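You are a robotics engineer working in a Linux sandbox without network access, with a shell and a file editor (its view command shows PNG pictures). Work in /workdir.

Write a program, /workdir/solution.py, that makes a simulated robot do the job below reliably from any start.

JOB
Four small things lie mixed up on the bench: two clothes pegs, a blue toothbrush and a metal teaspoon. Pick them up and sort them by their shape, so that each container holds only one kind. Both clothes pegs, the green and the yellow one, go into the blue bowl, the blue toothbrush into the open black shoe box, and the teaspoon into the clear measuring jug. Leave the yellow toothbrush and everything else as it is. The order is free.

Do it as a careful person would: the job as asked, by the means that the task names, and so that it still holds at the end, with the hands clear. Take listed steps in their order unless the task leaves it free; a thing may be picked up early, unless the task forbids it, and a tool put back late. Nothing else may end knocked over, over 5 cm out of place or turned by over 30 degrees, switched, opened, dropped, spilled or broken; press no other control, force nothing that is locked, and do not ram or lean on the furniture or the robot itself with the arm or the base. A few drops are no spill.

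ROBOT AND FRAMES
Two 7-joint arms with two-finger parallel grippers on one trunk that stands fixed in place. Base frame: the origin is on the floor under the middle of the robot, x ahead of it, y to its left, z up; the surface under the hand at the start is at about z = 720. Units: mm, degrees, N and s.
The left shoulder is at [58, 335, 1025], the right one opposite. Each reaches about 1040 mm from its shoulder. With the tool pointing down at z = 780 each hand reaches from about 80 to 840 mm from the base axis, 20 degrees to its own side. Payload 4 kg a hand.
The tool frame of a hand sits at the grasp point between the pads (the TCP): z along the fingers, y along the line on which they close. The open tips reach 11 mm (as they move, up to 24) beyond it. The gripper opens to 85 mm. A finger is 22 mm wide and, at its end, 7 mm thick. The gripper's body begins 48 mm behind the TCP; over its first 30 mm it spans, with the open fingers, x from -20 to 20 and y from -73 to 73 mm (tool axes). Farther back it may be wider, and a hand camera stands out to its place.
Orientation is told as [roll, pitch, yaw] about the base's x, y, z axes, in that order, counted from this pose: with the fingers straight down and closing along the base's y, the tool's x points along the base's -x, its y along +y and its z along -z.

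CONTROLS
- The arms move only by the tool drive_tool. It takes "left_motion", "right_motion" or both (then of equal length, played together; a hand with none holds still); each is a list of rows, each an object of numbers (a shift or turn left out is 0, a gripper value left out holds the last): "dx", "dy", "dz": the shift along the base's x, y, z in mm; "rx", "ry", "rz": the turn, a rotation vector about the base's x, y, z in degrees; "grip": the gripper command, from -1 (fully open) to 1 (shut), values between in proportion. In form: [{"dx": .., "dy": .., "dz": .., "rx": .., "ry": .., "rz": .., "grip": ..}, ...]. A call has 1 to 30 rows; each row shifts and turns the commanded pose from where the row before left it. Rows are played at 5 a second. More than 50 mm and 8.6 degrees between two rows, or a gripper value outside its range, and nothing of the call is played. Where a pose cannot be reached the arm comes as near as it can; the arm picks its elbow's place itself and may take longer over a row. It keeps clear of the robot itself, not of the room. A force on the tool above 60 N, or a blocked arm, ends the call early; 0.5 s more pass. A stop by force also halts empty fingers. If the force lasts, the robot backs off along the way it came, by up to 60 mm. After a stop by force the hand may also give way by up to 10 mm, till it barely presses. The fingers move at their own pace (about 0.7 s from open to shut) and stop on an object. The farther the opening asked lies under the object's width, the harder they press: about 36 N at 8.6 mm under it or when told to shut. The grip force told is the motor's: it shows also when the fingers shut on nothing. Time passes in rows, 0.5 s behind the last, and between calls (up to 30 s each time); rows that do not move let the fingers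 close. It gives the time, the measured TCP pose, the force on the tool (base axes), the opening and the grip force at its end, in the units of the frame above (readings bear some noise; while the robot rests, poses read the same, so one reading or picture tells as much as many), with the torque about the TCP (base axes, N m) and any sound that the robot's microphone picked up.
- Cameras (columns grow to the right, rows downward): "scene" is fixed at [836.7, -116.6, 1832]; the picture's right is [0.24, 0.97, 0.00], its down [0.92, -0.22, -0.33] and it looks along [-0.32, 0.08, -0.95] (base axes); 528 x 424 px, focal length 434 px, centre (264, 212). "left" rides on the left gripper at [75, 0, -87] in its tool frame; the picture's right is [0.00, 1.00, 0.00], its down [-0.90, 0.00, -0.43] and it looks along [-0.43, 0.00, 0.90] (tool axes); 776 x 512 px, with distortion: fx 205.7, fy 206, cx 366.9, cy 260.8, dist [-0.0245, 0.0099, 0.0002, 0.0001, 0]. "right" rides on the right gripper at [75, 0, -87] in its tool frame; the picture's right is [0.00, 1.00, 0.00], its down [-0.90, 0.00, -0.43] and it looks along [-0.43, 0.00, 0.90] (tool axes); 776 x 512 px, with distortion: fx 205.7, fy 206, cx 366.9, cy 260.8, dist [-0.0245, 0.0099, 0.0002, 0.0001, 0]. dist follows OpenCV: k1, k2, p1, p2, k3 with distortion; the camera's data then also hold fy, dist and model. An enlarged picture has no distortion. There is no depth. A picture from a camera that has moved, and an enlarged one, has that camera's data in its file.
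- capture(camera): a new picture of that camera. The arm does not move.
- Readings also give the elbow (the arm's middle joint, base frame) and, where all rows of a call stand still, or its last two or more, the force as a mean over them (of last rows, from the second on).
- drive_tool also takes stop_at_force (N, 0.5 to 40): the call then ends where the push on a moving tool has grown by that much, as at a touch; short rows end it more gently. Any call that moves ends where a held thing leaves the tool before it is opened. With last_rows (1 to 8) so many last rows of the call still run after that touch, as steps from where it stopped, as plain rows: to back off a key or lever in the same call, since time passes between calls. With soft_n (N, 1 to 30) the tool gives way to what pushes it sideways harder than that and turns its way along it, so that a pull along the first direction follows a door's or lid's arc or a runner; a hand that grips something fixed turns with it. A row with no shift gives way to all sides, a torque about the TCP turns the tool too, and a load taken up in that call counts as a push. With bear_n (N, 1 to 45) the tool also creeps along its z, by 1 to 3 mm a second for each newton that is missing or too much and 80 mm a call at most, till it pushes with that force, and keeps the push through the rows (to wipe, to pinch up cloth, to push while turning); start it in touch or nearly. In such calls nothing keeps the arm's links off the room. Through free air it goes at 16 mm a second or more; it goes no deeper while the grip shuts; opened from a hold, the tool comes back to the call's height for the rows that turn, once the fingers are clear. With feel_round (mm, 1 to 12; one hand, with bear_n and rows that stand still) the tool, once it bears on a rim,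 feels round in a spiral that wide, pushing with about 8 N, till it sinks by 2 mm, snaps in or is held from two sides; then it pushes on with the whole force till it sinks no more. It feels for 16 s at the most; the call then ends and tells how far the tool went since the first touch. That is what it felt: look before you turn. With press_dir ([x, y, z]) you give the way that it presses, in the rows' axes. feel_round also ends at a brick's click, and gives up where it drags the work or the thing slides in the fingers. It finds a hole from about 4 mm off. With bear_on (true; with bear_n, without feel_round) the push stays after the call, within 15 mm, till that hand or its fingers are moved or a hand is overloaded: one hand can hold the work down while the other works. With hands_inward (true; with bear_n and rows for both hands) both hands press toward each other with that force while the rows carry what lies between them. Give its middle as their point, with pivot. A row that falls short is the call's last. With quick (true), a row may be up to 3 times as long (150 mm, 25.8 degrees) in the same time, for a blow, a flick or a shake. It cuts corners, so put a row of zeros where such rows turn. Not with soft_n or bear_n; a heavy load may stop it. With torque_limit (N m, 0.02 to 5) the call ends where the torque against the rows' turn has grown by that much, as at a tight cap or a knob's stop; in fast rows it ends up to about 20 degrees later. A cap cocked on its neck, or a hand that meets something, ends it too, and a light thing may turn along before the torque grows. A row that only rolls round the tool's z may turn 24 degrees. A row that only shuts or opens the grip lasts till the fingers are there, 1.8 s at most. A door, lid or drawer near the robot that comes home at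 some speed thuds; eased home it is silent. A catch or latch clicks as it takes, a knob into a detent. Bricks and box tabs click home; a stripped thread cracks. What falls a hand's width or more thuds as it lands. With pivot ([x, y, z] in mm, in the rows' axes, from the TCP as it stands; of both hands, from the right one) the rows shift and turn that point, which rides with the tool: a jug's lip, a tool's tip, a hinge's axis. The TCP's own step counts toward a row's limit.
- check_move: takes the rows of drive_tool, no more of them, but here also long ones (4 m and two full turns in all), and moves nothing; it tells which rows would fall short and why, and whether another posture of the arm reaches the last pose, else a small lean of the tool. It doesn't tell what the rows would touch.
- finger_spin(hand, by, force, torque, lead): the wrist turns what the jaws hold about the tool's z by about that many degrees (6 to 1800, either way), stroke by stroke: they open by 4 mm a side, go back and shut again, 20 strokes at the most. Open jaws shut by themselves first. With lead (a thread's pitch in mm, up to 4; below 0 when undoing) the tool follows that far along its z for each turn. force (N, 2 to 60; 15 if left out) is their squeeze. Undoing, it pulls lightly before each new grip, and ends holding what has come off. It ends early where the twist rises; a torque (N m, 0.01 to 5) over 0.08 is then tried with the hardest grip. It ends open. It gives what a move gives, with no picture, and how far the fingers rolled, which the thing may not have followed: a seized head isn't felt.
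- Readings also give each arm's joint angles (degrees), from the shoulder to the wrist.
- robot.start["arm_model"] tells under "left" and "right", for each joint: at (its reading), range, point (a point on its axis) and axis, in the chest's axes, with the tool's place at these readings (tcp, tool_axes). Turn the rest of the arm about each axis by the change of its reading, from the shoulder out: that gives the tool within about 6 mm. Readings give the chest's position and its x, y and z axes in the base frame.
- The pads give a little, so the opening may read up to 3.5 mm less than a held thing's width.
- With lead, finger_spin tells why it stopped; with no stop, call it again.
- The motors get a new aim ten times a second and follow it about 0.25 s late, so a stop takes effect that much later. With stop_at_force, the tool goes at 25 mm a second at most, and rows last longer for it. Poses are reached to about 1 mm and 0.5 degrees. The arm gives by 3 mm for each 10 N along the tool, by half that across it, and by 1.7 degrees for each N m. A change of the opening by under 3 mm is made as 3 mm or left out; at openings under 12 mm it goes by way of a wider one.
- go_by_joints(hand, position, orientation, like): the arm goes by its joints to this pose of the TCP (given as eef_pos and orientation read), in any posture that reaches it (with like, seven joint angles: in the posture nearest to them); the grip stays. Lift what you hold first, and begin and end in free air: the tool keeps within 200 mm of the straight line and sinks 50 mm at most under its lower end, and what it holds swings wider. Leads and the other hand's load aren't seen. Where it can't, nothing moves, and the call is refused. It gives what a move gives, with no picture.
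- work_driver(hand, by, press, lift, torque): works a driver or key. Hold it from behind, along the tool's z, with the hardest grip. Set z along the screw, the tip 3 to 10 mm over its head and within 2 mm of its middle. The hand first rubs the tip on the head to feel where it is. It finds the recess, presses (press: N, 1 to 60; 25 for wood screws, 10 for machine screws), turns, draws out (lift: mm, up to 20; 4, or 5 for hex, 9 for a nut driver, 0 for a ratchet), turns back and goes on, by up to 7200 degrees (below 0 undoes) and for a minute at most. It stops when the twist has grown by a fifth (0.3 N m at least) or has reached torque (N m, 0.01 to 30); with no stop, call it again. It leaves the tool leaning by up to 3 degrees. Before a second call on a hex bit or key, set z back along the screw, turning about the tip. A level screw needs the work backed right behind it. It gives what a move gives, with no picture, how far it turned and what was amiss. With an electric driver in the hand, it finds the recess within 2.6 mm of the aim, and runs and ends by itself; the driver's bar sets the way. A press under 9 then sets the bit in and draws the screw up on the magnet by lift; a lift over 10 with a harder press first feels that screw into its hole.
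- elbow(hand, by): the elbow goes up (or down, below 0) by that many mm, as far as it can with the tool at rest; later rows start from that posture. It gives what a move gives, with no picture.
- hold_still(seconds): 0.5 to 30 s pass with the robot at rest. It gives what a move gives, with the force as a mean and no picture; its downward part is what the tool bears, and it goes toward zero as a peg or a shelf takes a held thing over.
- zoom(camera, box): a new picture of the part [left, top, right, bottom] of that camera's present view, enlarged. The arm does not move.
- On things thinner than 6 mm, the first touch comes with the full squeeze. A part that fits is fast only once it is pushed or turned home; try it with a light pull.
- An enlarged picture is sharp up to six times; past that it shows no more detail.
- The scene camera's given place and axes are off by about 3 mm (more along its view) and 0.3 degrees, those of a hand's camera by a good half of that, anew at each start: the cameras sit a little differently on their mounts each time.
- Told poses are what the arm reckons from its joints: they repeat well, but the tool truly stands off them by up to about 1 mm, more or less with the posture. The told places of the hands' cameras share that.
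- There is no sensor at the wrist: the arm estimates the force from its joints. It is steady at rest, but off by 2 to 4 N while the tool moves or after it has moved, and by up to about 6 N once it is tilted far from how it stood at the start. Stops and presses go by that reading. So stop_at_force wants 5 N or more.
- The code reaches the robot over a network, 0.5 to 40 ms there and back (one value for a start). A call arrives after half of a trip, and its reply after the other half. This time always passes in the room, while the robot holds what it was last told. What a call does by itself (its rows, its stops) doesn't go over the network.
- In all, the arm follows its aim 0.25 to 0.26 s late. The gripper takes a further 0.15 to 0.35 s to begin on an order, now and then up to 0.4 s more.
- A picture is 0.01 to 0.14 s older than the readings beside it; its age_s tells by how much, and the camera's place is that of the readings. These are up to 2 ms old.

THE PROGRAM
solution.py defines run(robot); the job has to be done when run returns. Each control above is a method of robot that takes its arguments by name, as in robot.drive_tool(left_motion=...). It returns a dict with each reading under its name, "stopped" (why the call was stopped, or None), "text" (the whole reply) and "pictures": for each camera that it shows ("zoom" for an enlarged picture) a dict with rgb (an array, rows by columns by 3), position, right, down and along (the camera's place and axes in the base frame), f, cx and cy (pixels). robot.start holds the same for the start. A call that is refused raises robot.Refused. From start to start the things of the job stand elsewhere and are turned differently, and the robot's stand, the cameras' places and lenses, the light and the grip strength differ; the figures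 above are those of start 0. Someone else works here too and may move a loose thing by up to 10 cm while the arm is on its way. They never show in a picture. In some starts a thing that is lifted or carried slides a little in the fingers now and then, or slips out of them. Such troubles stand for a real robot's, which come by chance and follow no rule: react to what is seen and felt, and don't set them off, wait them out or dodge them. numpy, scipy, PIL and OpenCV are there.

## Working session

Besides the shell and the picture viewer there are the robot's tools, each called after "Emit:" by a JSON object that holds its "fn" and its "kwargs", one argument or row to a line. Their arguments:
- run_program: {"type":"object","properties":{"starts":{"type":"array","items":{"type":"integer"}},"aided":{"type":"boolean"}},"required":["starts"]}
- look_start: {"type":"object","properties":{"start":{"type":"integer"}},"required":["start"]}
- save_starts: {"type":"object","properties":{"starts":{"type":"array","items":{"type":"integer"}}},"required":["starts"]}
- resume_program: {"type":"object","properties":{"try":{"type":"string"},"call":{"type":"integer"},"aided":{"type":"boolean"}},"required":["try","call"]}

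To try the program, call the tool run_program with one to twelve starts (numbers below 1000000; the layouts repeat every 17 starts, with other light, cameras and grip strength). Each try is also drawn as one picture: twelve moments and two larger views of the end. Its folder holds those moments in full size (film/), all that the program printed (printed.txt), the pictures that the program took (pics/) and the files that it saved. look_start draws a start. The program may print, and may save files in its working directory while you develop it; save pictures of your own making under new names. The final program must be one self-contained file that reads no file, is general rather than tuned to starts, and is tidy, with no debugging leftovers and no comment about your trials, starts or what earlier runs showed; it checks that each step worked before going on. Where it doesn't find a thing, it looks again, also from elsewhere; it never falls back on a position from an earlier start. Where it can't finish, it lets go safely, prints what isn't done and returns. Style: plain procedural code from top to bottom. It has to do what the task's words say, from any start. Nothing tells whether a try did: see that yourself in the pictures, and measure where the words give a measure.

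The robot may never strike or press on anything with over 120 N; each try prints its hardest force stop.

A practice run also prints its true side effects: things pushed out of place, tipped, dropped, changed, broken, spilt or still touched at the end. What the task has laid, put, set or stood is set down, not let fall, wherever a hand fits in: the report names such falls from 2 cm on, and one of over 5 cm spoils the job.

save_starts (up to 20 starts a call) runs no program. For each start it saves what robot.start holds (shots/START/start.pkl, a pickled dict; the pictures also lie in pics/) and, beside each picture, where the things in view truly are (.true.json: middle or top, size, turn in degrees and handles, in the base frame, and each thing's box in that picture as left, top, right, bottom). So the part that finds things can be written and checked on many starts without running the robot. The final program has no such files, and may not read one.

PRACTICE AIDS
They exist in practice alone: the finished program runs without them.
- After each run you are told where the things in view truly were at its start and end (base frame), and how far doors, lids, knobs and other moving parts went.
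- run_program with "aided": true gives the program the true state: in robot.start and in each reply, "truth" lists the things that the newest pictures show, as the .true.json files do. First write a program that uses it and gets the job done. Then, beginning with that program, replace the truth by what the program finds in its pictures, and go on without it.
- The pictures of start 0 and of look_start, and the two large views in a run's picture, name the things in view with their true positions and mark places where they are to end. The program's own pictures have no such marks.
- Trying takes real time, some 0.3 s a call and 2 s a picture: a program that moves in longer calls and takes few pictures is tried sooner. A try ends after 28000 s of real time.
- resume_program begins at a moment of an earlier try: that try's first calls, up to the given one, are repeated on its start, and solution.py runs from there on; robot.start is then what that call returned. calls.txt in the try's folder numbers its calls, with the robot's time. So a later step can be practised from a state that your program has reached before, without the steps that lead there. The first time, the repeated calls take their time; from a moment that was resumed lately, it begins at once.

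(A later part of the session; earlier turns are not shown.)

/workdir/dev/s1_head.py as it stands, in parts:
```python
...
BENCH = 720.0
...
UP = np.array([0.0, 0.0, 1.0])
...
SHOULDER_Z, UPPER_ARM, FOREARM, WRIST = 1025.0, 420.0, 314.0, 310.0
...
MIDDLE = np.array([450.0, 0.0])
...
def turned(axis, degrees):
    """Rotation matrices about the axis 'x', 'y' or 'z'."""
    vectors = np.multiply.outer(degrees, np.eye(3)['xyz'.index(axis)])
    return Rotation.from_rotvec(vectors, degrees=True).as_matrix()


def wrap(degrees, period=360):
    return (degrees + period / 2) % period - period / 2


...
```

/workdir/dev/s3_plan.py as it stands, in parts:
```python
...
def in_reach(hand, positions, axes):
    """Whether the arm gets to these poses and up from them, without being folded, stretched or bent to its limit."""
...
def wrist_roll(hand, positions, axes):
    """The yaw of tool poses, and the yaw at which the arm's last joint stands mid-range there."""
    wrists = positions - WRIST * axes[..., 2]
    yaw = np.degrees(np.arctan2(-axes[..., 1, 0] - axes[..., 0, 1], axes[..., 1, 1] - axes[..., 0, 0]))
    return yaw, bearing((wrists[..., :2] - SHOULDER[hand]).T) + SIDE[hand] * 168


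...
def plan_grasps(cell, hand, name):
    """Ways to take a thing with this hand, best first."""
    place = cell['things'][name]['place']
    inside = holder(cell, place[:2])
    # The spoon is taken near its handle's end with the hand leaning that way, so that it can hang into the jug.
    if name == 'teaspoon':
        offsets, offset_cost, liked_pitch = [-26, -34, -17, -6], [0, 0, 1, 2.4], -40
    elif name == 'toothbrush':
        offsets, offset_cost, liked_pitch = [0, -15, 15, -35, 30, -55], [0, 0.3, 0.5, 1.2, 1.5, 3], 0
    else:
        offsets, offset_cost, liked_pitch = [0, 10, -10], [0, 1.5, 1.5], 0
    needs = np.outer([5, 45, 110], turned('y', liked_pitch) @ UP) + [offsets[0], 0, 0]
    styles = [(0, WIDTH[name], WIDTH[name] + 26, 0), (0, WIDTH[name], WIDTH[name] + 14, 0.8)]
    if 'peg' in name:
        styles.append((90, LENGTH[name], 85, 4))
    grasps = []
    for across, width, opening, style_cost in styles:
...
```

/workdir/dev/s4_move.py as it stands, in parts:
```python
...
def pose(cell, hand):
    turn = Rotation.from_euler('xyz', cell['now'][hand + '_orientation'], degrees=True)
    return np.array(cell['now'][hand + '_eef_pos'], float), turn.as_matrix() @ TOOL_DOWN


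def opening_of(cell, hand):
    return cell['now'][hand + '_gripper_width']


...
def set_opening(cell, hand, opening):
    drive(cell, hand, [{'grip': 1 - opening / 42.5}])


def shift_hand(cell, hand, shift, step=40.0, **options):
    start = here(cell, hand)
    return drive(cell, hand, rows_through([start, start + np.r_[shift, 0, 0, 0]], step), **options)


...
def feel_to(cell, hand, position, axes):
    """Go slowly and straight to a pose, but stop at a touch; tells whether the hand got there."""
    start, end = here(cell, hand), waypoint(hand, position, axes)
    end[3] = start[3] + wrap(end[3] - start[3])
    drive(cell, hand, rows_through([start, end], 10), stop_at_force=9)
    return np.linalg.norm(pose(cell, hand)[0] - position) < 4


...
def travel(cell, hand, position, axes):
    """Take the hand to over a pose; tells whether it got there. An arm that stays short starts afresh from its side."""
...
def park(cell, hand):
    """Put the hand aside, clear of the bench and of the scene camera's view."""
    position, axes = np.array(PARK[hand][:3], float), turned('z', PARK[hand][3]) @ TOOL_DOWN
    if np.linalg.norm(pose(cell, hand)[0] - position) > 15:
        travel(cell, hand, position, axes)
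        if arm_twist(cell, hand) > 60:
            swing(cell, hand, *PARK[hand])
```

```bash
cd /workdir/dev; cat s5_job.py; cat final.py; cat build.sh; cat e7.py; cat dbg.py
```

```text
# ---------------------------------------------------------------- looking

def is_sorted(cell, name):
    return name in cell['things'] and holder(cell, cell['things'][name]['place'][:2]) == GOAL[name]


def sight(cell, view, name):
    """Look for a thing in a view: on the bench, within the arms' reach, and not where it was sought in vain."""
    distances = [np.linalg.norm(view['cells'] - shoulder, axis=-1) for shoulder in SHOULDER.values()]
    allowed = over_bench(view, cell['bounds'], [20, -25]) & (np.minimum(*distances) < 780)
    allowed &= np.linalg.norm(view['cells'] - MIDDLE, axis=-1) < 560
    for container in set(GOAL.values()) & set(cell['fixtures']):
        allowed |= wall_distance(container, cell['fixtures'][container], view['cells']) < -10
    if view['from'] == 'scene':
        for spot in cell['in vain'][name]:
            allowed &= np.linalg.norm(view['cells'] - spot, axis=-1) > 60
    return find_thing(view, name, view['fixtures'], allowed)


def along_arm(cell, hand):
    """Points from the shoulder over the elbow and the wrist to the TCP."""
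    position, axes = pose(cell, hand)
    shoulder, wrist = np.r_[SHOULDER[hand], SHOULDER_Z], position - WRIST * axes[:, 2]
    joints = np.array([shoulder, cell['now'][hand + '_elbow'], wrist, position])
    return np.linspace(joints[:-1], joints[1:], 7).reshape(-1, 3)


def survey(cell):
    """With both hands parked, find the fixtures and the things in the scene camera's view."""
    for hand in SIDE:
        park(cell, hand)
    rows, columns = cell['robot'].start['pictures']['scene']['rgb'].shape[:2]
    boxes = [[left, top, left + columns // 2, top + rows // 2] for left in (0, columns // 2) for top in (0, rows // 2)]
    pictures = [cell['robot'].zoom(camera='scene', box=box)['pictures']['zoom'] for box in boxes]
    arms = np.r_[along_arm(cell, 'left'), along_arm(cell, 'right')]
    view = top_view(pictures, AREA_LOW, AREA_HIGH, 1.5, cell['tone']['scene'], arms=arms)
    view.update({'from': 'scene', 'fixtures': dict(cell['fixtures'])})
    cell['bounds'] = bench_bounds(view)
    for name in RIM:
        known = cell['fixtures'].get(name)
        place = find_fixture(view, name, *cell['bounds'], known, 0.55 if name == 'rack' else 0.85)
        note('fixture', name, NOTE.pop(name, [[]])[0][:3])
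        if place is not None:
            view['fixtures'][name] = place
            # A known place may come from a hand's camera, which is the more exact.
            if known is None or np.linalg.norm(place[:2] - known[:2]) > 25:
                cell['fixtures'][name] = place
    cell['clutter'] = find_clutter(view, cell['bounds'], view['fixtures'])
    for name in GOAL:
        thing = sight(cell, view, name)
        if thing and (thing['whole'] or not is_sorted(cell, name)):
            cell['things'][name] = thing
        elif not is_sorted(cell, name):
            cell['things'].pop(name, None)
    note('survey', {k: v.round() for k, v in cell['fixtures'].items()}, {k: (v['place'].round(), int(v['whole'])) for k, v in cell['things'].items()})


def hover(cell, hand, xy, yaws=np.arange(0.0, 360, 15), z=CRUISE):
    """Hold the hand's camera over a point, at the one of these yaws that is easiest for the arm."""
    axes = turned('z', yaws) @ TOOL_DOWN
    outward = xy - 0.85 * LENS[0] * axes[:, :2, 0] - MIDDLE
    outward = MIDDLE + outward * 500 / np.maximum(np.linalg.norm(outward, axis=1, keepdims=True), 500) - SHOULDER[hand]
    wanted = np.linalg.norm(outward, axis=1)
    distance = np.clip(wanted, 220, np.sqrt(704 ** 2 - (z + WRIST - SHOULDER_Z) ** 2))
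    positions = np.c_[SHOULDER[hand] + outward * (distance / wanted)[:, None], np.full(len(yaws), z)]
    yaw, middle = wrist_roll(hand, positions, axes)
    roll = wrap(yaw - middle)
    cost = (abs(wanted - distance) / 10 + abs(middle + roll - here(cell, hand)[3]) / 90
            + np.maximum(abs(roll) - 120, 0) / 20
            + np.maximum(np.linalg.norm(positions[:, :2] - MIDDLE, axis=1) - 400, 0) / 20)
    park(cell, 'left' if hand == 'right' else 'right')
    best = np.argmin(cost)
    if not travel(cell, hand, positions[best], axes[best]):
        return
    if arm_twist(cell, hand) > 60:
        park(cell, hand)
        swing(cell, hand, *(positions[best] + 60 * UP).tolist(), float(yaws[best]))
        travel(cell, hand, positions[best], axes[best])
    elif arm_twist(cell, hand) > 25:
        cell['now'] = cell['robot'].elbow(hand=hand, by=200)


def take_picture(cell, hand, box=None):
    """A picture from a hand's camera, or an enlarged part of it, with the camera's place corrected."""
    robot = cell['robot']
    reply = robot.zoom(camera=hand, box=box) if box else robot.capture(camera=hand)
    picture = reply['pictures']['zoom' if box else hand]
    return {**picture, 'position': picture['position'] + pose(cell, hand)[1] @ cell['mount'].get(hand, np.zeros(3))}


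def shoot(cell, hand, xy):
    """An enlarged picture around a point, then the whole picture."""
    whole = take_picture(cell, hand)
    square = spread(np.r_[xy, here(cell, hand)[3]], lattice([-115, 115], [-115, 115]).reshape(-1, 2))
    pixels = np.clip(project(whole, np.c_[square, np.full(4, BENCH)]), 0, whole['rgb'].shape[1::-1])
    box = np.r_[pixels.min(0), pixels.max(0)].astype(int)
    return [take_picture(cell, hand, box.tolist()), whole] if min(box[2:] - box[:2]) > 40 else [whole]


def hand_view(cell, hand, pictures, xy, radius, step):
    grip = pose(cell, hand)[1], opening_of(cell, hand)
    view = top_view(pictures, xy - radius, xy + radius, step, cell['tone'][hand], grip)
    return {**view, 'from': hand, 'fixtures': cell['fixtures']}


def locate(cell, hand, picture, name):
    """A container's place in a hand's picture, near where it was last seen; None if that does not show it."""
    known = cell['fixtures'].get(name)
    xy = picture['position'][:2] if known is None else known[:2]
    view = hand_view(cell, hand, [picture], picture['position'][:2], 560, 2.5)
    place = find_fixture(view, name, xy - 160, xy + 160, known, 0.85 if known is None else 0.55)
    note('refit', name, xy.round(1), None if place is None else place.round(1), NOTE.get(name, [[]])[0][:2])
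    return place


def look_around(cell, hand, xy, name):
    """From where the hand is, note what lies around a point. Gives the named thing if it is seen."""
    pictures = shoot(cell, hand, xy)
    for container in WALL:
        if container not in cell['fixtures'] or wall_distance(container, cell['fixtures'][container], xy) < 100:
            place = locate(cell, hand, pictures[-1], container)
            if place is not None:
                cell['fixtures'][container] = place
    view = hand_view(cell, hand, pictures, xy, 210, 1.0)
    seen = {other: sight(cell, view, other) for other in GOAL}
    jug = cell['fixtures'].get('jug')
    if not seen['teaspoon'] and jug is not None and np.linalg.norm(jug[:2] - xy) < 30:
        if metal_in_jug(view, jug):
            seen['teaspoon'] = {'place': jug, 'whole': False}
        note('metal', NOTE['metal'])
    note('around', xy.round(), {k: (v['place'].round(1), int(v['whole'])) for k, v in seen.items() if v})
    cell['things'].update({other: thing for other, thing in seen.items() if thing and (thing['whole'] or other == name)})
    return seen.get(name)


def inspect(cell, hand, name):
    """Find a thing's exact place from above; tells whether it was seen."""
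    spots = []
    for _ in range(3):
        xy = cell['things'][name]['place'][:2]
        spots.append(xy)
        hover(cell, hand, xy)
        thing = look_around(cell, hand, xy, name)
        if thing is None:
            cell['in vain'][name] += spots
            del cell['things'][name]
            return False
        if thing['whole'] and np.linalg.norm(thing['place'][:2] - xy) < 45:
            break
    if hand not in cell['mount'] and thing['whole']:
        calibrate(cell, hand, name)
    return True


def calibrate(cell, hand, name):
    """Seen from two opposite yaws, a thing seems to shift by twice the error of the camera's place."""
    first, first_axes = cell['things'][name]['place'], pose(cell, hand)[1]
    hover(cell, hand, first[:2], here(cell, hand)[3:4] + 180)
    thing = look_around(cell, hand, first[:2], name)
    if thing and thing['whole'] and np.linalg.norm(thing['place'][:2] - first[:2]) < 16:
        error = np.r_[first[:2] - thing['place'][:2], 0] / 2
        cell['mount'][hand] = -error @ first_axes
        note('mount', hand, cell['mount'][hand].round(1))
        look_around(cell, hand, first[:2], name)


def nearer_hand(xy):
    return 'left' if xy[1] > 0 else 'right'


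def check_container(cell, hand, name):
    """Look into a thing's container; tells whether it lies there."""
    xy = cell['fixtures'][GOAL[name]][:2]
    hover(cell, hand, xy)
    cell['things'].pop(name, None)
    look_around(cell, hand, xy, name)
    return is_sorted(cell, name)


def search(cell, name):
    """Go over the bench with the hands' cameras till a thing is found, or from higher up a container."""
    for xy in SEARCH_SPOTS + [cell['bounds'][0][0], 0]:
        if name in cell['things'] or name in cell['fixtures']:
            return
        hover(cell, nearer_hand(xy), xy, z=CRUISE if name in GOAL else CRUISE + 190)
        look_around(cell, nearer_hand(xy), xy, name)


# ---------------------------------------------------------------- the job

def holding(cell, hand, grasp):
    return max(1.5, grasp['width'] - 14) < opening_of(cell, hand) < grasp['width'] + 6


def let_go(cell, hand, opening):
    set_opening(cell, hand, opening)
    cell['load'].pop(hand, None)
    rise(cell, hand)


def put_back(cell, hand):
    """If the hand still holds its thing, lay that where it was taken from."""
    grasp = cell['load'][hand]
    if holding(cell, hand, grasp):
        travel(cell, hand, grasp['position'], grasp['axes'])
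        feel_to(cell, hand, grasp['position'], grasp['axes'])
    let_go(cell, hand, release_opening(grasp))


def worst_grasp(cell, name):
    """The cost over which a thing is rather dragged clear first; it grows with each drag."""
    return 10 + 5 * cell['dragged'].count(name)


def choose_hand(cell, name):
    """The hand with the better grasp and the nearer container; for a hemmed-in thing, the nearer hand."""
    costs = {}
    for hand in SIDE:
        grasps = plan_grasps(cell, hand, name)
        if grasps and grasps[0]['cost'] < worst_grasp(cell, name):
            span = np.linalg.norm(cell['fixtures'][GOAL[name]][:2] - SHOULDER[hand])
            across = -SIDE[hand] * cell['fixtures'][GOAL[name]][1]
            costs[hand] = grasps[0]['cost'] + span / 200 + min(max(across - 150, 0) / 20, 6)
        else:
            costs[hand] = worst_grasp(cell, name) + np.linalg.norm(cell['things'][name]['place'][:2] - SHOULDER[hand]) / 50
        costs[hand] += 5 * cell['failed'].count((name, hand))
    note('hands', name, costs)
    return min(costs, key=costs.get)


def drag(cell, hand, name):
    """Draw a hemmed-in thing into the open under the shut fingers; tells whether that could be tried."""
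    plan = first_reachable(cell, hand, plan_drags(cell, hand, name))
    if plan is None:
        return False
    note('EVENT drag', name, round(plan['cost'], 1), plan['NOTE'], plan['shift'].round())
    set_opening(cell, hand, 0)
    if travel(cell, hand, plan['position'], plan['axes']) and feel_to(cell, hand, plan['position'] + 8 * UP, plan['axes']):
        shift_hand(cell, hand, -16 * UP, 2, stop_at_force=7)
        note('touch', (pose(cell, hand)[0] - plan['position']).round(1), cell['now'][hand + '_contact_force'])
        shift_hand(cell, hand, plan['shift'], 4, bear_n=12, press_dir=[0, 0, -1])
        note('dragged', (pose(cell, hand)[0] - plan['position']).round(1), cell['now'][hand + '_contact_force'])
        cell['things'][name]['place'][:2] += plan['shift'][:2]
    rise(cell, hand)
    return True


def pick(cell, hand, name):
    """Take a thing up. Gives the grasp, or None with the hand empty and clear."""
    grasp = first_reachable(cell, hand, plan_grasps(cell, hand, name))
    if grasp is None or grasp['cost'] > worst_grasp(cell, name):
        cell['dragged'].append(name)
        if drag(cell, hand, name):
            return None
    if grasp is None:
        cell['failed'].append((name, hand))
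        park(cell, hand)
        return None
    note('grasp', name, hand, round(grasp['cost'], 1), grasp['NOTE'])
    place, axes = cell['things'][name]['place'], grasp['axes']
    set_opening(cell, hand, grasp['opening'])
    if not (travel(cell, hand, grasp['position'], axes) and feel_to(cell, hand, grasp['position'] + 5 * UP, axes)):
        let_go(cell, hand, grasp['opening'])
        return None

    # It may have been moved meanwhile. Where a doubt has once proved idle, the hand goes on.
    picture = take_picture(cell, hand)
    doubted = cell['doubted'].pop(name, None)
    there = still_there(hand_view(cell, hand, [picture], place[:2], 130, 0.8), name, place)
    note('still', NOTE['still'], there)
    if not there and (doubted is None or np.linalg.norm(doubted[:2] - place[:2]) > 8):
        note('EVENT doubt', NOTE['still'])
        cell['doubted'][name] = place
        let_go(cell, hand, grasp['opening'])
        return None

    # Feel for the surface, and allow for the tips growing longer as they shut.
    shift_hand(cell, hand, -(grasp['closing'] + 13) * UP, 2, stop_at_force=7)
    note('touch', (pose(cell, hand)[0] - grasp['position']).round(1), grasp['closing'].round(1))
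    if grasp['closing'] > 1.5:
        shift_hand(cell, hand, grasp['closing'] * UP)
    set_opening(cell, hand, max(grasp['width'] - 20, 0))
    note('shut', (pose(cell, hand)[0] - grasp['position']).round(1), opening_of(cell, hand), cell['now'][hand + '_contact_force'])
    if not holding(cell, hand, grasp):
        let_go(cell, hand, grasp['opening'])
        return None
    cell['load'][hand] = grasp
    del cell['things'][name]
    return grasp


def leave_edge(cell, hand, name, grasp):
    """Lift the held thing a little and, as far as there is room, bring it in from the bench's front edge."""
    position, axes = pose(cell, hand)
    points = position + np.r_[hand_points(grasp['width']), grasp['shape']] @ axes.T
    shifts = lattice(np.arange(10, cell['bounds'][0][0] + 150 - position[0], 10), [0], [30]).reshape(-1, 3)
    free = np.cumprod([room(cell, points + shift, None, name).min() > 12 for shift in shifts]) > 0
    if free.any() and shift_hand(cell, hand, 30 * UP):
        shift_hand(cell, hand, [shifts[free][-1, 0], 0, 0], 25)
        note('inward', shifts[free][-1, 0], shifts[-1, 0])


def set_down(cell, hand, name, grasp, goal, most_drop):
    """Lower the held thing and let go of it; tells whether that was done."""
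    plan = first_reachable(cell, hand, plan_set_downs(cell, hand, name, grasp, goal, most_drop))
    if plan is None or not travel(cell, hand, plan['position'], plan['axes']):
        return False
    note('set down', name, goal, round(plan['cost'], 1), plan['NOTE'])

    # A container may have been moved: it is found anew from above, and again from just over its rim.
    position = plan['position']
    for height in [pose(cell, hand)[0][2] - position[2], RIM[goal] + 10] if goal else []:
        feel_to(cell, hand, position + height * UP, plan['axes'])
        place = locate(cell, hand, take_picture(cell, hand), goal)
        if place is not None:
            position = position + np.r_[place[:2] - cell['fixtures'][goal][:2], 0]
            cell['fixtures'][goal] = place
        if not holding(cell, hand, grasp) or np.linalg.norm(position - plan['position']) > 12:
            note('EVENT container moved or thing lost', (position - plan['position']).round(), opening_of(cell, hand))
            return False
    if holding(cell, hand, grasp):
        feel_to(cell, hand, position + UP, plan['axes'])
    note('lowered', (pose(cell, hand)[0] - position).round(1), opening_of(cell, hand), cell['now'][hand + '_contact_force'])
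    if not holding(cell, hand, grasp) or np.linalg.norm(pose(cell, hand)[0] - position) > 16:
        return False
    let_go(cell, hand, release_opening(grasp))
    cell['things'][name] = {'place': np.r_[plan['middle'], 0], 'whole': False}
    return True


def deliver(cell, name):
    """One go at bringing a thing into its container, or at least to a better spot to take it from."""
    hand = choose_hand(cell, name)
    grasp = inspect(cell, hand, name) and not is_sorted(cell, name) and pick(cell, hand, name)
    if not grasp:
        return
    leave_edge(cell, hand, name, grasp)
    most_drop = 15 if cell['moved'].count(name) < 2 else 35
    plans = plan_set_downs(cell, hand, name, grasp, GOAL[name], most_drop)
    note('direct', plans and (plans[0]['cost'], plans[0]['NOTE']))
    if plans and plans[0]['cost'] < most_drop * 0.8:
        for _ in range(3):
            if holding(cell, hand, grasp) and set_down(cell, hand, name, grasp, GOAL[name], most_drop):
                check_container(cell, hand, name)
                return
    if holding(cell, hand, grasp):
        cell['moved'].append(name)
        if cell['moved'].count(name) > 1:
            cell['failed'].append((name, hand))
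    for _ in range(2):
        if holding(cell, hand, grasp) and set_down(cell, hand, name, grasp, None, 0):
            return
    note('lost or stuck', opening_of(cell, hand))
    put_back(cell, hand)
    survey(cell)


def unfinished(cell):
    """The things that are not in their containers and are still worth a go."""
    return [name for name, goal in GOAL.items() if goal in cell['fixtures'] and not is_sorted(cell, name)
            and cell['goes'].count(name) < MOST_GOES and cell['missed'].count(name) < MOST_SEARCHES]


def sort_all(cell):
    survey(cell)
    for container in WALL:
        search(cell, container)
    while unfinished(cell):
        name = unfinished(cell)[0]
        cell['goes'].append(name)
        if name not in cell['things']:
            survey(cell)
        if name not in cell['things']:
            check_container(cell, nearer_hand(cell['fixtures'][GOAL[name]]), name)
            search(cell, name)
        if name not in cell['things']:
            cell['missed'].append(name)
        elif not is_sorted(cell, name):
            deliver(cell, name)
        if not unfinished(cell):
            survey(cell)


def run(robot):
    cell = {'robot': robot, 'now': robot.start, 'tone': {}, 'mount': {}, 'fixtures': {}, 'things': {}, 'load': {},
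            'in vain': {name: [] for name in GOAL}, 'doubted': {},
            'goes': [], 'missed': [], 'failed': [], 'dragged': [], 'moved': []}
    DEBUG['cell'] = cell
    for camera, picture in robot.start['pictures'].items():
        grip = (pose(cell, camera)[1], opening_of(cell, camera)) if camera in SIDE else None
        cell['tone'][camera] = bench_tone(picture, grip)
    for _ in range(3):
        try:
            sort_all(cell)
            break
        except robot.Refused as refusal:
            print('The robot refused a call:', refusal)
            for hand in list(cell['load']):
                put_back(cell, hand)
    for name, goal in GOAL.items():
        if not is_sorted(cell, name):
            print(f'Not done: the {name} is not in the {goal}.')
import re
s=''.join(open('/workdir/dev/'+f).read() for f in ('s1_head.py','s2_see.py','s3_plan.py','s4_move.py','s5_job.py'))
s=re.sub(r",\n +'NOTE': .*\}(\)?)\n",r"}\1\n",s)
s=''.join(l for l in s.splitlines(True) if not re.match(r" +(note\(|NOTE[\[.]|DEBUG\[)",l))
s=re.sub(r'    place = (find_fixture\(view, name, xy.*)\n    return place\n',r'    return \1\n',s)
s=re.sub(r"\n{4,}","\n\n\n",s)
assert not re.search(r'note\(|NOTE|DEBUG',s),re.findall(r'.*(?:note\(|NOTE|DEBUG).*',s)
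compile(s,'solution.py','exec'); open('/workdir/solution.py','w').write(s)
import ast
t=ast.parse(s); names=[n.id for n in ast.walk(t) if isinstance(n,ast.Name) and isinstance(n.ctx,ast.Load)]
for n in t.body:
    for d in ([n.name] if isinstance(n,ast.FunctionDef) else [x.id for g in getattr(n,'targets',[]) for x in ast.walk(g) if isinstance(x,ast.Name)]):
        if d not in names: print('unused',d)
    if isinstance(n,ast.FunctionDef):
        st={x.id for x in ast.walk(n) if isinstance(x,ast.Name) and isinstance(x.ctx,ast.Store)}|{a.arg for a in n.args.args}
        ld={x.id for x in ast.walk(n) if isinstance(x,ast.Name) and isinstance(x.ctx,ast.Load)}
        if st-ld-{'_'}: print('unused in',n.name,st-ld-{'_'})
print(len(s.splitlines()),'lines; long:',[(i+1,len(l)) for i,l in enumerate(s.splitlines()) if len(l)>124])
cd /workdir/dev && cat s1_head.py dbg.py s2_see.py s3_plan.py s4_move.py s5_job.py > ../solution.py && python3 -m py_compile ../solution.py


def true_place(robot, key):
    t = [t for t in robot.capture(camera='scene')['truth'] if t['name'] == key]
    return np.r_[t[0]['centre'][:2], t[0]['yaw']], t[0]

def run(robot):
    cell = {'robot': robot, 'now': robot.start, 'load': {}}
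    DEBUG['cell'] = cell
    for hand in SIDE: park(cell, hand)
    hand = 'right'
    place, t = true_place(robot, 'spare toothbrush')
    box, _ = true_place(robot, 'shoe box')
    best = None
    for flip in (0, 180):
        axes = turned('z', place[2]) @ turned('y', -45) @ turned('z', flip) @ TOOL_DOWN
        pos = np.r_[spread(place, np.array([[-76., 0]]))[0], BENCH + 9] - tip_reach(14) * axes[:, 2]
        roll = abs(wrap(np.subtract(*wrist_roll(hand, pos, axes))))
        if flip == 0: best = roll, pos, axes, flip
    _, pos, axes, flip = best
    set_opening(cell, hand, 36)
    travel(cell, hand, pos, axes); feel_to(cell, hand, pos + 5 * UP, axes)
    shift_hand(cell, hand, -15 * UP, 2, stop_at_force=7); shift_hand(cell, hand, 1.5 * UP)
    set_opening(cell, hand, 0)
    print('w', opening_of(cell, hand))
    shift_hand(cell, hand, 330 * UP)
    axes = turned('z', 0) @ turned('y', 45) @ turned('z', flip) @ TOOL_DOWN
    axes = turned('z', 180) @ axes
    pos = np.r_[box[:2] - [20, 0], 1070]
    print(travel(cell, hand, pos, axes), true_place(robot, 'spare toothbrush')[1])
    feel_to(cell, hand, pos - 250 * UP, axes)
    print(pose(cell, hand)[0], true_place(robot, 'spare toothbrush')[1])
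    set_opening(cell, hand, 26)
    print(cell['now']['text'][:300])
    shift_hand(cell, hand, 150 * UP)
    print(cell['now']['text'][:300])
    park(cell, hand)
    print(true_place(robot, 'spare toothbrush')[1])

NOTE = {}
DEBUG = {}
np.set_printoptions(suppress=True, legacy='1.25', linewidth=200)
import re
def note(*a):
    open('log.txt', 'a').write(re.sub(r' +', ' ', ' '.join(map(str, ('%.0f' % DEBUG['cell']['now']['t'], *a))).replace('array', '').replace("'", '')) + '\n')

def note_truth(cell, hand, reply):
    if hand in cell['load'] and reply.get('truth'):
        key = {'teaspoon': 'teaspoon', 'toothbrush': 'spare toothbrush'}.get(DEBUG['held'], 'clothes peg')
        p, a = pose(cell, hand)
        ts = [t for t in reply['truth'] if t['name'] == key]
        if ts:
            t = min(ts, key=lambda t: np.linalg.norm(t['centre'] - p))
            note('inhand', DEBUG['held'], ((t['centre'] - p) @ a).round(1), 'exp', cell['load'][hand]['centre'].round(1), 'w', opening_of(cell, hand), {k: v for k, v in t.items() if k not in ('name', 'centre', 'box')})
```

```bash
cd /workdir/runs; ls | tail -30; ls 028*2032* 2>/dev/null | head; ls -d 028*; 
```

```text
027_start2014
027_start2015
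027_start2016
027_start2017
027_start2018
027_start2019
027_start2020
027_start2021
027_start2022
027_start2023
028_start2024
028_start2025
028_start2026
028_start2027
028_start2028
028_start2029
028_start2030
028_start2031
028_start2032
028_start2033
028_start2034
028_start2035
029_start2032
030_start2032
031_start2032
032_start2032
033_start2030
034_start2022
035_start2012
035_start2018
calls.txt
film
film.png
pics
printed.txt
solution.py
028_start2024
028_start2025
028_start2026
028_start2027
028_start2028
028_start2029
028_start2030
028_start2031
028_start2032
028_start2033
028_start2034
028_start2035
```

```bash
cd /workdir/dev; cat stress.py; echo ------; cat stress2.py; echo -----; cat brief.py; echo ----; cat ev19.py; cat sub.py
```

```text
# ---- development only: drop things on purpose to exercise the recovery
import time as _time
_rng = np.random.default_rng(int(_time.time() * 1000) % 2 ** 31)
_drive, _pick = drive, pick
_count = {}
def pick(cell, hand, name):
    g = _pick(cell, hand, name)
    DEBUG['slip'] = None
    if g:
        _count[name] = _count.get(name, 0) + 1
        if _count[name] <= (1 if name == 'green peg' else 2): DEBUG['slip'] = int(_rng.integers(3, 28))
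    return g
def drive(cell, hand, rows, **o):
    k = DEBUG.get('slip')
    if hand in cell['load'] and k is not None and 'grip' not in rows[0]:
        if len(rows) >= k:
            _drive(cell, hand, rows[:k], **o); DEBUG['slip'] = None
            note('EVENT dropped at', pose(cell, hand)[0].round())
            _drive(cell, hand, [{'grip': -1}]); _drive(cell, hand, [{'grip': 1}])
            return False
        DEBUG['slip'] = k - len(rows)
    return _drive(cell, hand, rows, **o)
------


# ---- development only: let the toothbrush fall at the box's rim to exercise the recovery
import time as _time
_rng = np.random.default_rng(int(_time.time() * 1000) % 2 ** 31)
_pick, _unfinished = pick, unfinished
_done = []
def unfinished(cell):
    return [n for n in _unfinished(cell) if n == 'toothbrush']
def pick(cell, hand, name):
    g = _pick(cell, hand, name)
    if not g or _done:
        return g
    _done.append(1)
    box = cell['fixtures']['box']
    start = pose(cell, hand)[0][:2]
    # the rim point nearest the pick, moved along the wall a little
    own = unspread(box, start)
    k = int(np.argmax(abs(own) - HALF['box']))
    edge = np.clip(own, -HALF['box'] + 40, HALF['box'] - 40)
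    out = float(_rng.uniform(-5, 45))
    edge[k] = np.sign(own[k]) * (HALF['box'][k] + out)
    xy = spread(box, edge[None])[0]
    want = box[2] + 90 * k + _rng.uniform(-35, 35)
    cur = cell['things'].get(name)
    axes = pose(cell, hand)[1]
    long_axis = axes @ (g['shape'][-1] - g['shape'][1])
    turn = wrap(want - bearing(long_axis), 180)
    axes = turned('z', turn) @ axes
    position = np.r_[xy - (axes @ g['centre'])[:2], CRUISE - 20]
    travel(cell, hand, position, axes)
    note('EVENT dropped at', pose(cell, hand)[0].round(), 'out', round(out), 'wall', k)
    drive(cell, hand, [{'grip': -1}]); drive(cell, hand, [{'grip': 1}])
    cell['robot'].hold_still(seconds=1)
    r = cell['robot'].capture(camera=hand)
    note('EVENT truth', [ (t.get('name'), t.get('centre'), t.get('yaw'), t.get('tilt')) for t in r.get('truth', []) if 'toothbrush' in str(t.get('name'))])
    cell['load'].pop(hand, None)
    rise(cell, hand)
    survey(cell)
    return None
-----
import sys,glob,re
for d in sorted(glob.glob('/workdir/runs/%s_*/'%sys.argv[1]),key=lambda d:int(re.findall(r'start(\d+)',d)[0])):
    out=[]
    for l in open(d+'log.txt').readlines()+open(d+'printed.txt').readlines():
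        l=l.strip(); t=l.split(' ')[0]
        if ' grasp ' in l: m=re.search(r'grasp (\w+).* (left|right) ([\d.]+)',l); out.append('%s:%s%s(%s)'%(t,m[1][:3],m[2][0].upper(),m[3]))
        elif ' shut ' in l: out.append('w'+l.split('] ')[1].split(' ')[0])
        elif ' set down ' in l: m=re.search(r' (bowl|box|jug|None) ([\d.]+)',l); out.append('>%s(%s)'%(m[1],m[2]))
        elif ' survey ' in l: out.append('S')
        elif 'stopped' in l and 'as was asked' not in l: out.append('[%s %s]'%(t,l.split('stopped:')[1][:70]))
        elif ' metal ' in l: out.append('m'+l.split()[-1])
        elif ' inward ' in l: out.append('in'+'/'.join(x[:-2] for x in l.split()[-2:]))
        elif 'out of reach' in l: out.append('OOR')
        elif ' EVENT ' in l or not t.isdigit(): out.append('{%s}'%l[:110])
    print(d.split('/')[-2][4:],'L%d'%(int(re.findall(r'start(\d+)',d)[0])%17),' '.join(out))
----
NOTE={}
for f in ('s1_head.py','s2_see.py','s3_plan.py'): exec(open(f).read())
np.set_printoptions(suppress=True,legacy='1.25',precision=1,linewidth=200)
cell={'fixtures':{'box':np.array([576,-76,-2.]),'bowl':np.array([678,370,0.]),'jug':np.array([471,-499,0.]),'rack':np.array([738,-385,90.])},
 'things':{'teaspoon':{'place':np.array([466,42,190.])}},'bounds':(np.array([345.,-720]),np.array([960.,535])),
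 'clutter':{'low':AREA_LOW,'step':10,'away':np.full((100,200),999.)}}
for h in SIDE:
    print(h,[(round(g['cost'],1),g['NOTE']) for g in plan_grasps(cell,h,'teaspoon')][:3])
    for d in plan_drags(cell,h,'teaspoon'): print('  ',round(d['cost'],1),d['NOTE'],d['shift'],d['position'],d['axes'][:,2]*100,d['axes'][:,1]*100)
def sub(f,old,new):
    s=open(f).read(); assert s.count(old)==1,(f,old,s.count(old)); open(f,'w').write(s.replace(old,new))
```

```bash
cd /workdir/runs/028_start2032; cat printed.txt | head -30; head -c 9000 calls.txt; wc -l calls.txt; ls film pics | head -60
```

```text
Not done: the teaspoon is not in the jug.
1 3.1 s drive_tool
2 5.8 s drive_tool
3 5.8 s zoom
4 5.9 s zoom
5 5.9 s zoom
6 6.0 s zoom
7 16.8 s drive_tool
8 16.8 s capture
9 16.9 s zoom
10 24.9 s drive_tool
11 24.9 s capture
12 25.0 s zoom
13 26.2 s capture
14 26.2 s zoom
15 28.0 s check_move
16 29.8 s drive_tool
17 31.9 s drive_tool
18 39.6 s drive_tool
19 39.6 s capture
20 41.9 s drive_tool
21 42.6 s drive_tool
22 43.9 s drive_tool
23 44.7 s drive_tool
24 45.8 s drive_tool
25 46.4 s check_move
26 49.1 s drive_tool
27 49.8 s drive_tool
28 49.9 s capture
29 54.1 s drive_tool
30 54.1 s capture
31 58.6 s drive_tool
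32 59.7 s drive_tool
33 61.9 s drive_tool
34 63.0 s drive_tool
35 63.0 s capture
36 63.1 s zoom
37 67.9 s drive_tool
38 67.9 s capture
39 68.0 s zoom
40 69.5 s check_move
41 70.6 s drive_tool
42 75.5 s drive_tool
43 83.3 s drive_tool
44 83.3 s capture
45 85.4 s drive_tool
46 86.1 s drive_tool
47 87.4 s drive_tool
48 88.2 s drive_tool
49 89.5 s drive_tool
50 99.5 s check_move
51 106.0 s drive_tool
52 106.9 s drive_tool
53 107.7 s drive_tool
54 107.7 s capture
55 110.8 s drive_tool
56 110.8 s capture
57 115.2 s drive_tool
58 116.4 s drive_tool
59 118.3 s drive_tool
60 120.0 s drive_tool
61 121.1 s elbow
62 121.1 s capture
63 121.2 s zoom
64 129.5 s drive_tool
65 132.4 s drive_tool
66 133.4 s elbow
67 133.5 s capture
68 133.5 s zoom
69 140.2 s drive_tool
70 140.2 s capture
71 140.3 s zoom
72 141.2 s capture
73 141.3 s zoom
74 142.6 s check_move
75 144.1 s drive_tool
76 149.3 s drive_tool
77 157.0 s drive_tool
78 157.0 s capture
79 159.0 s drive_tool
80 159.8 s drive_tool
81 161.1 s drive_tool
82 161.9 s drive_tool
83 163.0 s drive_tool
84 163.5 s check_move
85 167.8 s drive_tool
86 168.5 s drive_tool
87 168.6 s capture
88 171.1 s drive_tool
89 171.1 s capture
90 172.7 s drive_tool
91 173.0 s check_move
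92 173.9 s drive_tool
93 174.6 s drive_tool
94 174.7 s capture
95 177.2 s drive_tool
96 177.2 s capture
97 178.8 s drive_tool
98 179.1 s check_move
99 180.0 s drive_tool
100 180.8 s drive_tool
101 180.8 s capture
102 183.3 s drive_tool
103 183.3 s capture
104 184.9 s drive_tool
105 185.2 s check_move
106 188.7 s drive_tool
107 190.6 s drive_tool
108 190.9 s check_move
109 191.8 s drive_tool
110 193.7 s drive_tool
111 194.6 s drive_tool
112 196.4 s drive_tool
113 197.5 s drive_tool
114 198.3 s drive_tool
115 201.4 s drive_tool
116 201.4 s zoom
117 201.4 s zoom
118 201.5 s zoom
119 201.5 s zoom
120 212.6 s drive_tool
121 212.7 s capture
122 212.7 s zoom
123 221.1 s check_move
124 223.2 s drive_tool
125 225.2 s drive_tool
126 232.5 s drive_tool
127 234.6 s drive_tool
128 239.0 s drive_tool
129 241.2 s drive_tool
130 245.1 s drive_tool
131 249.0 s drive_tool
132 250.0 s elbow
133 250.1 s capture
134 250.1 s zoom
135 253.8 s drive_tool
136 253.8 s capture
137 253.9 s zoom
138 261.5 s check_move
139 263.6 s drive_tool
140 265.3 s drive_tool
141 272.9 s drive_tool
142 275.0 s drive_tool
143 277.1 s drive_tool
144 279.3 s drive_tool
145 286.1 s drive_tool
146 289.9 s drive_tool
147 291.8 s elbow
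148 291.8 s capture
149 291.9 s zoom
150 300.4 s check_move
151 301.9 s drive_tool
152 304.0 s drive_tool
153 311.6 s drive_tool
154 313.7 s drive_tool
155 318.0 s drive_tool
156 320.1 s drive_tool
157 323.9 s drive_tool
158 328.4 s drive_tool
159 328.4 s capture
160 328.4 s zoom
161 331.7 s drive_tool
162 331.7 s capture
163 331.8 s zoom
164 339.8 s check_move
165 340.6 s drive_tool
166 342.3 s drive_tool
167 350.0 s drive_tool
168 352.2 s drive_tool
169 354.3 s drive_tool
170 356.6 s drive_tool
171 362.5 s drive_tool
172 366.4 s drive_tool
173 366.4 s capture
174 366.4 s zoom
175 373.8 s check_move
176 375.3 s drive_tool
177 377.2 s drive_tool
178 384.6 s drive_tool
179 386.8 s drive_tool
180 391.2 s drive_tool
181 393.4 s drive_tool
182 397.8 s drive_tool
183 402.3 s drive_tool
184 402.3 s capture
185 402.4 s zoom
186 405.9 s drive_tool
187 405.9 s capture
188 406.0 s zoom
189 413.1 s check_move
190 413.9 s drive_tool
191 416.5 s drive_tool
192 424.2 s drive_tool
193 426.3 s drive_tool
194 428.4 s drive_tool
195 430.6 s drive_tool
196 437.2 s drive_tool
197 441.1 s drive_tool
198 442.6 s elbow
199 442.6 s capture
200 442.7 s zoom
201 449.5 s check_move
202 451.0 s drive_tool
203 452.9 s drive_tool
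204 460.5 s drive_tool
205 462.8 s drive_tool
206 467.1 s drive_tool
207 469.2 s drive_tool
208 472.9 s drive_tool
209 477.4 s drive_tool
210 477.4 s capture
211 477.5 s zoom
212 480.7 s drive_tool
213 480.8 s capture
214 480.8 s zoom
215 488.1 s check_move
216 488.9 s drive_tool
217 490.7 s drive_tool
218 499.1 s drive_tool
219 501.4 s drive_tool
220 503.5 s drive_tool
221 506.4 s drive_tool
222 512.9 s drive_tool
223 516.0 s drive_tool
224 517.8 s elbow
225 517.8 s capture
226 517.9 s zoom
227 524.9 s check_move
228 525.6 s drive_tool
229 527.5 s drive_tool
230 535.1 s drive_tool
231 537.4 s drive_tool
232 541.8 s drive_tool
233 544.0 s drive_tool
234 548.0 s drive_tool
235 551.8 s drive_tool
236 551.8 s capture
237 551.9 s zoom
238 554.8 s drive_tool
239 554.8 s capture
240 554.9 s zoom
241 562.5 s check_move
242 563.2 s drive_tool
243 564.9 s drive_tool
244 572.3 s drive_tool
245 574.6 s drive_tool
246 577.7 s drive_tool
247 579.8 s drive_tool
248 582.8 s drive_tool
249 582.8 s capture
250 582.8 s zoom
251 585.5 s drive_tool
252 585.6 s capture
253 585.6 s zoom
254 594.0 s check_move
255 594.8 s drive_tool
256 596.1 s drive_tool
257 603.6 s drive_tool
258 605.7 s drive_tool
259 608.8 s drive_tool
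260 611.0 s drive_tool
261 613.2 s drive_tool
262 613.2 s capture
263 613.3 s zoom
264 620.4 s check_move
265 621.8 s drive_tool
266 623.2 s drive_tool
267 630.5 s drive_tool
268 632.5 s drive_tool
269 635.6 s drive_tool
270 637.8 s drive_tool
271 640.0 s drive_tool
272 640.0 s capture
273 640.1 s zoom
274 642.6 s drive_tool
275 642.7 s capture
276 642.7 s zoom
277 651.1 s check_move
278 651.8 s drive_tool
279 653.1 s drive_tool
280 660.5 s drive_tool
281 662.6 s drive_tool
282 665.7 s drive_tool
283 667.8 s drive_tool
284 670.2 s drive_tool
285 670.2 s capture
286 670.2 s zoom
287 673.0 s drive_tool
288 673.0 s capture
289 673.1 s zoom
290 681.2 s check_move
291 681.9 s drive_tool
292 683.2 s drive_tool
293 690.6 s drive_tool
294 692.8 s drive_tool
295 695.9 s drive_tool
296 698.0 s drive_tool
297 701.0 s drive_tool
298 701.1 s capture
299 701.1 s zoom
300 703.8 s drive_tool
301 703.8 s capture
302 703.9 s zoom
303 711.8 s check_move
304 712.5 s drive_tool
305 715.0 s drive_tool
306 722.6 s drive_tool
307 724.7 s drive_tool
308 726.9 s drive_tool
309 729.1 s drive_tool
310 735.0 s drive_tool
311 738.9 s drive_tool
312 739.0 s capture
313 739.0 s zoom
314 747.3 s check_move
315 748.8 s drive_tool
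316 750.8 s drive_tool
317 758.3 s drive_tool
318 760.4 s drive_tool
319 764.8 s drive_tool
320 766.9 s drive_tool
321 769.9 s drive_tool
322 769.9 s zoom
323 769.9 s zoom
324 770.0 s zoom
325 770.0 s zoom
325 calls.txt
film:
00_0s.png
01_32s.png
02_59s.png
03_99s.png
04_140s.png
05_177s.png
06_225s.png
07_290s.png
08_374s.png
09_503s.png
10_631s.png
11_770s.png

pics:
000_left.json
000_left.png
000_right.json
000_right.png
000_scene.json
000_scene.png
004_zoom.json
004_zoom.png
005_zoom.json
005_zoom.png
006_zoom.json
006_zoom.png
007_zoom.json
007_zoom.png
010_left.json
010_left.png
011_zoom.json
011_zoom.png
014_left.json
014_left.png
015_zoom.json
015_zoom.png
016_left.json
016_left.png
017_zoom.json
017_zoom.png
024_left.json
024_left.png
035_left.json
035_left.png
037_left.json
037_left.png
043_left.json
043_left.png
044_zoom.json
044_zoom.png
047_left.json
047_left.png
048_zoom.json
048_zoom.png
055_left.json
055_left.png
068_left.json
068_left.png
070_left.json
```

View /workdir/runs/028_start2032/film.png

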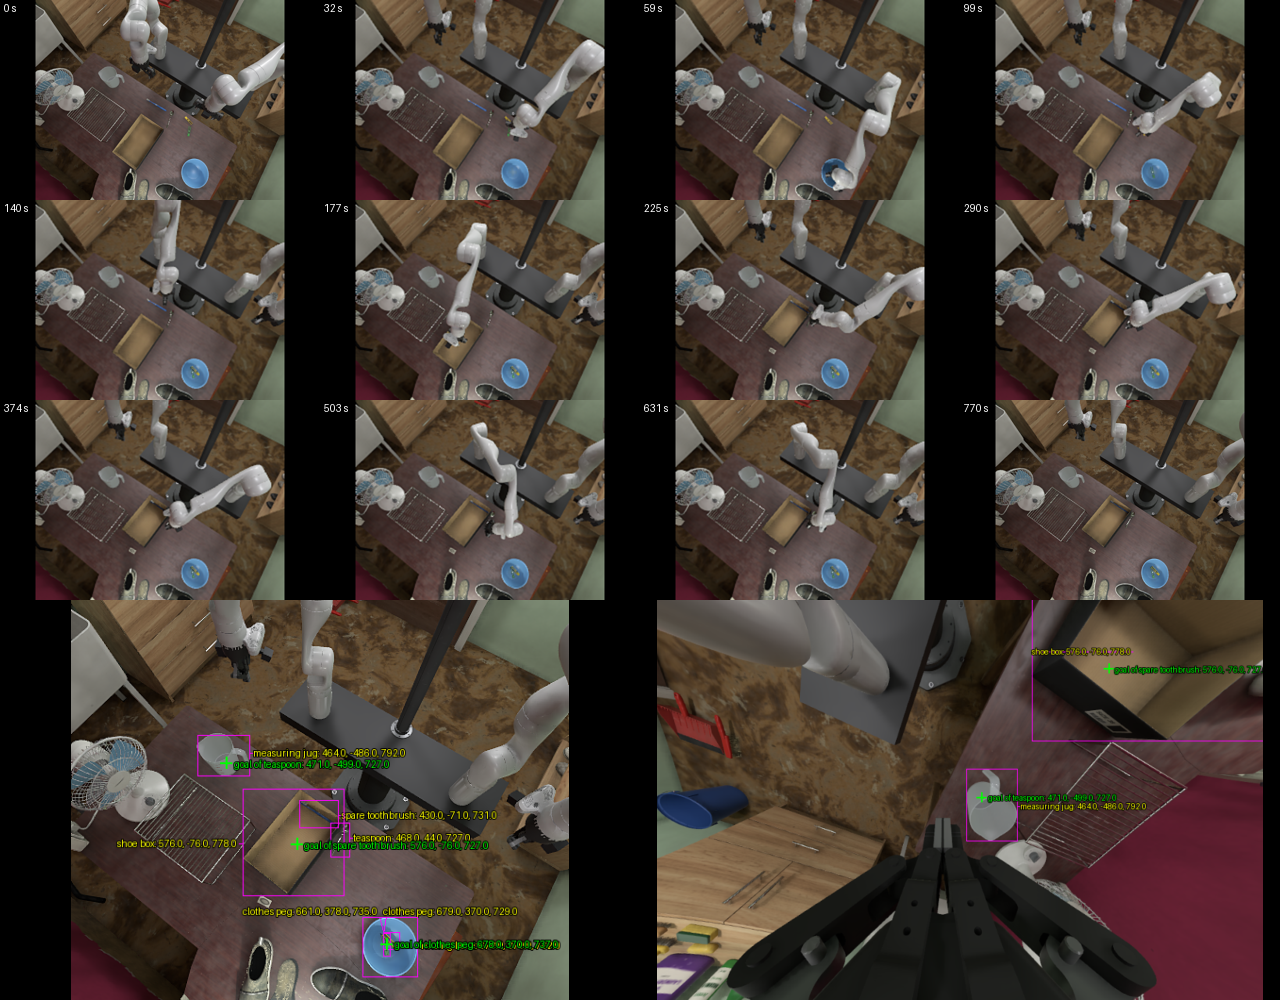

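```bash
cd /workdir/dev; cat > e8.py <<'EOF'


# ---- experiment: stand the toothbrush on its end in the box and let go
_unfinished, _pick = unfinished, pick
_done = []
def unfinished(cell):
    return [] if _done else [n for n in _unfinished(cell) if n == 'toothbrush']
def truth(cell):
    return [{k: v for k, v in t.items() if k != 'box'} for t in cell['robot'].capture(camera='scene')['truth'] if 'spare' in t['name']]
def pick(cell, hand, name):
    g = _pick(cell, hand, name)
    if not g:
        return g
    _done.append(1)
    shift_hand(cell, hand, 300 * UP)
    box = cell['fixtures']['box']
    yaws = np.arange(0, 360, 15.)
    axes = turned('z', yaws) @ turned('y', 86) @ g['tilt']
    pos = np.tile(np.r_[box[:2], BENCH + 300], (len(yaws), 1))
    ok = in_reach(hand, pos, axes) & in_reach(hand, pos - 150 * UP, axes)
    cost = abs(wrap(np.subtract(*wrist_roll(hand, pos, axes)))) + 1000 * ~ok + np.linalg.norm((pos - WRIST * axes[..., 2])[:, :2] - MIDDLE, axis=1) / 3
    k = np.argmin(cost)
    print('travel', travel(cell, hand, pos[k], axes[k]), cost[k], truth(cell))
    feel_to(cell, hand, pos[k] - 200 * UP, axes[k])
    print(pose(cell, hand)[0], opening_of(cell, hand), truth(cell))
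    set_opening(cell, hand, 26)
    print(cell['now']['text'][:200])
    shift_hand(cell, hand, -axes[k][:, 2] * 40)
    shift_hand(cell, hand, 150 * UP)
    print(cell['now']['text'][:200])
    cell['load'].pop(hand)
    park(cell, hand)
    print(truth(cell))
    return None
EOF
cat s1_head.py dbg.py s2_see.py s3_plan.py s4_move.py s5_job.py e8.py | sed 's/= \[0, -15, 15, -35, 30, -55\], \[0, 0.3, 0.5, 1.2, 1.5, 3\], 0/= [-66], [0], -40/' > ../solution.py; grep -n "\[-66\]" ../solution.py; python3 -m py_compile ../solution.py
```

```text
555:        offsets, offset_cost, liked_pitch = [-66], [0], -40
```

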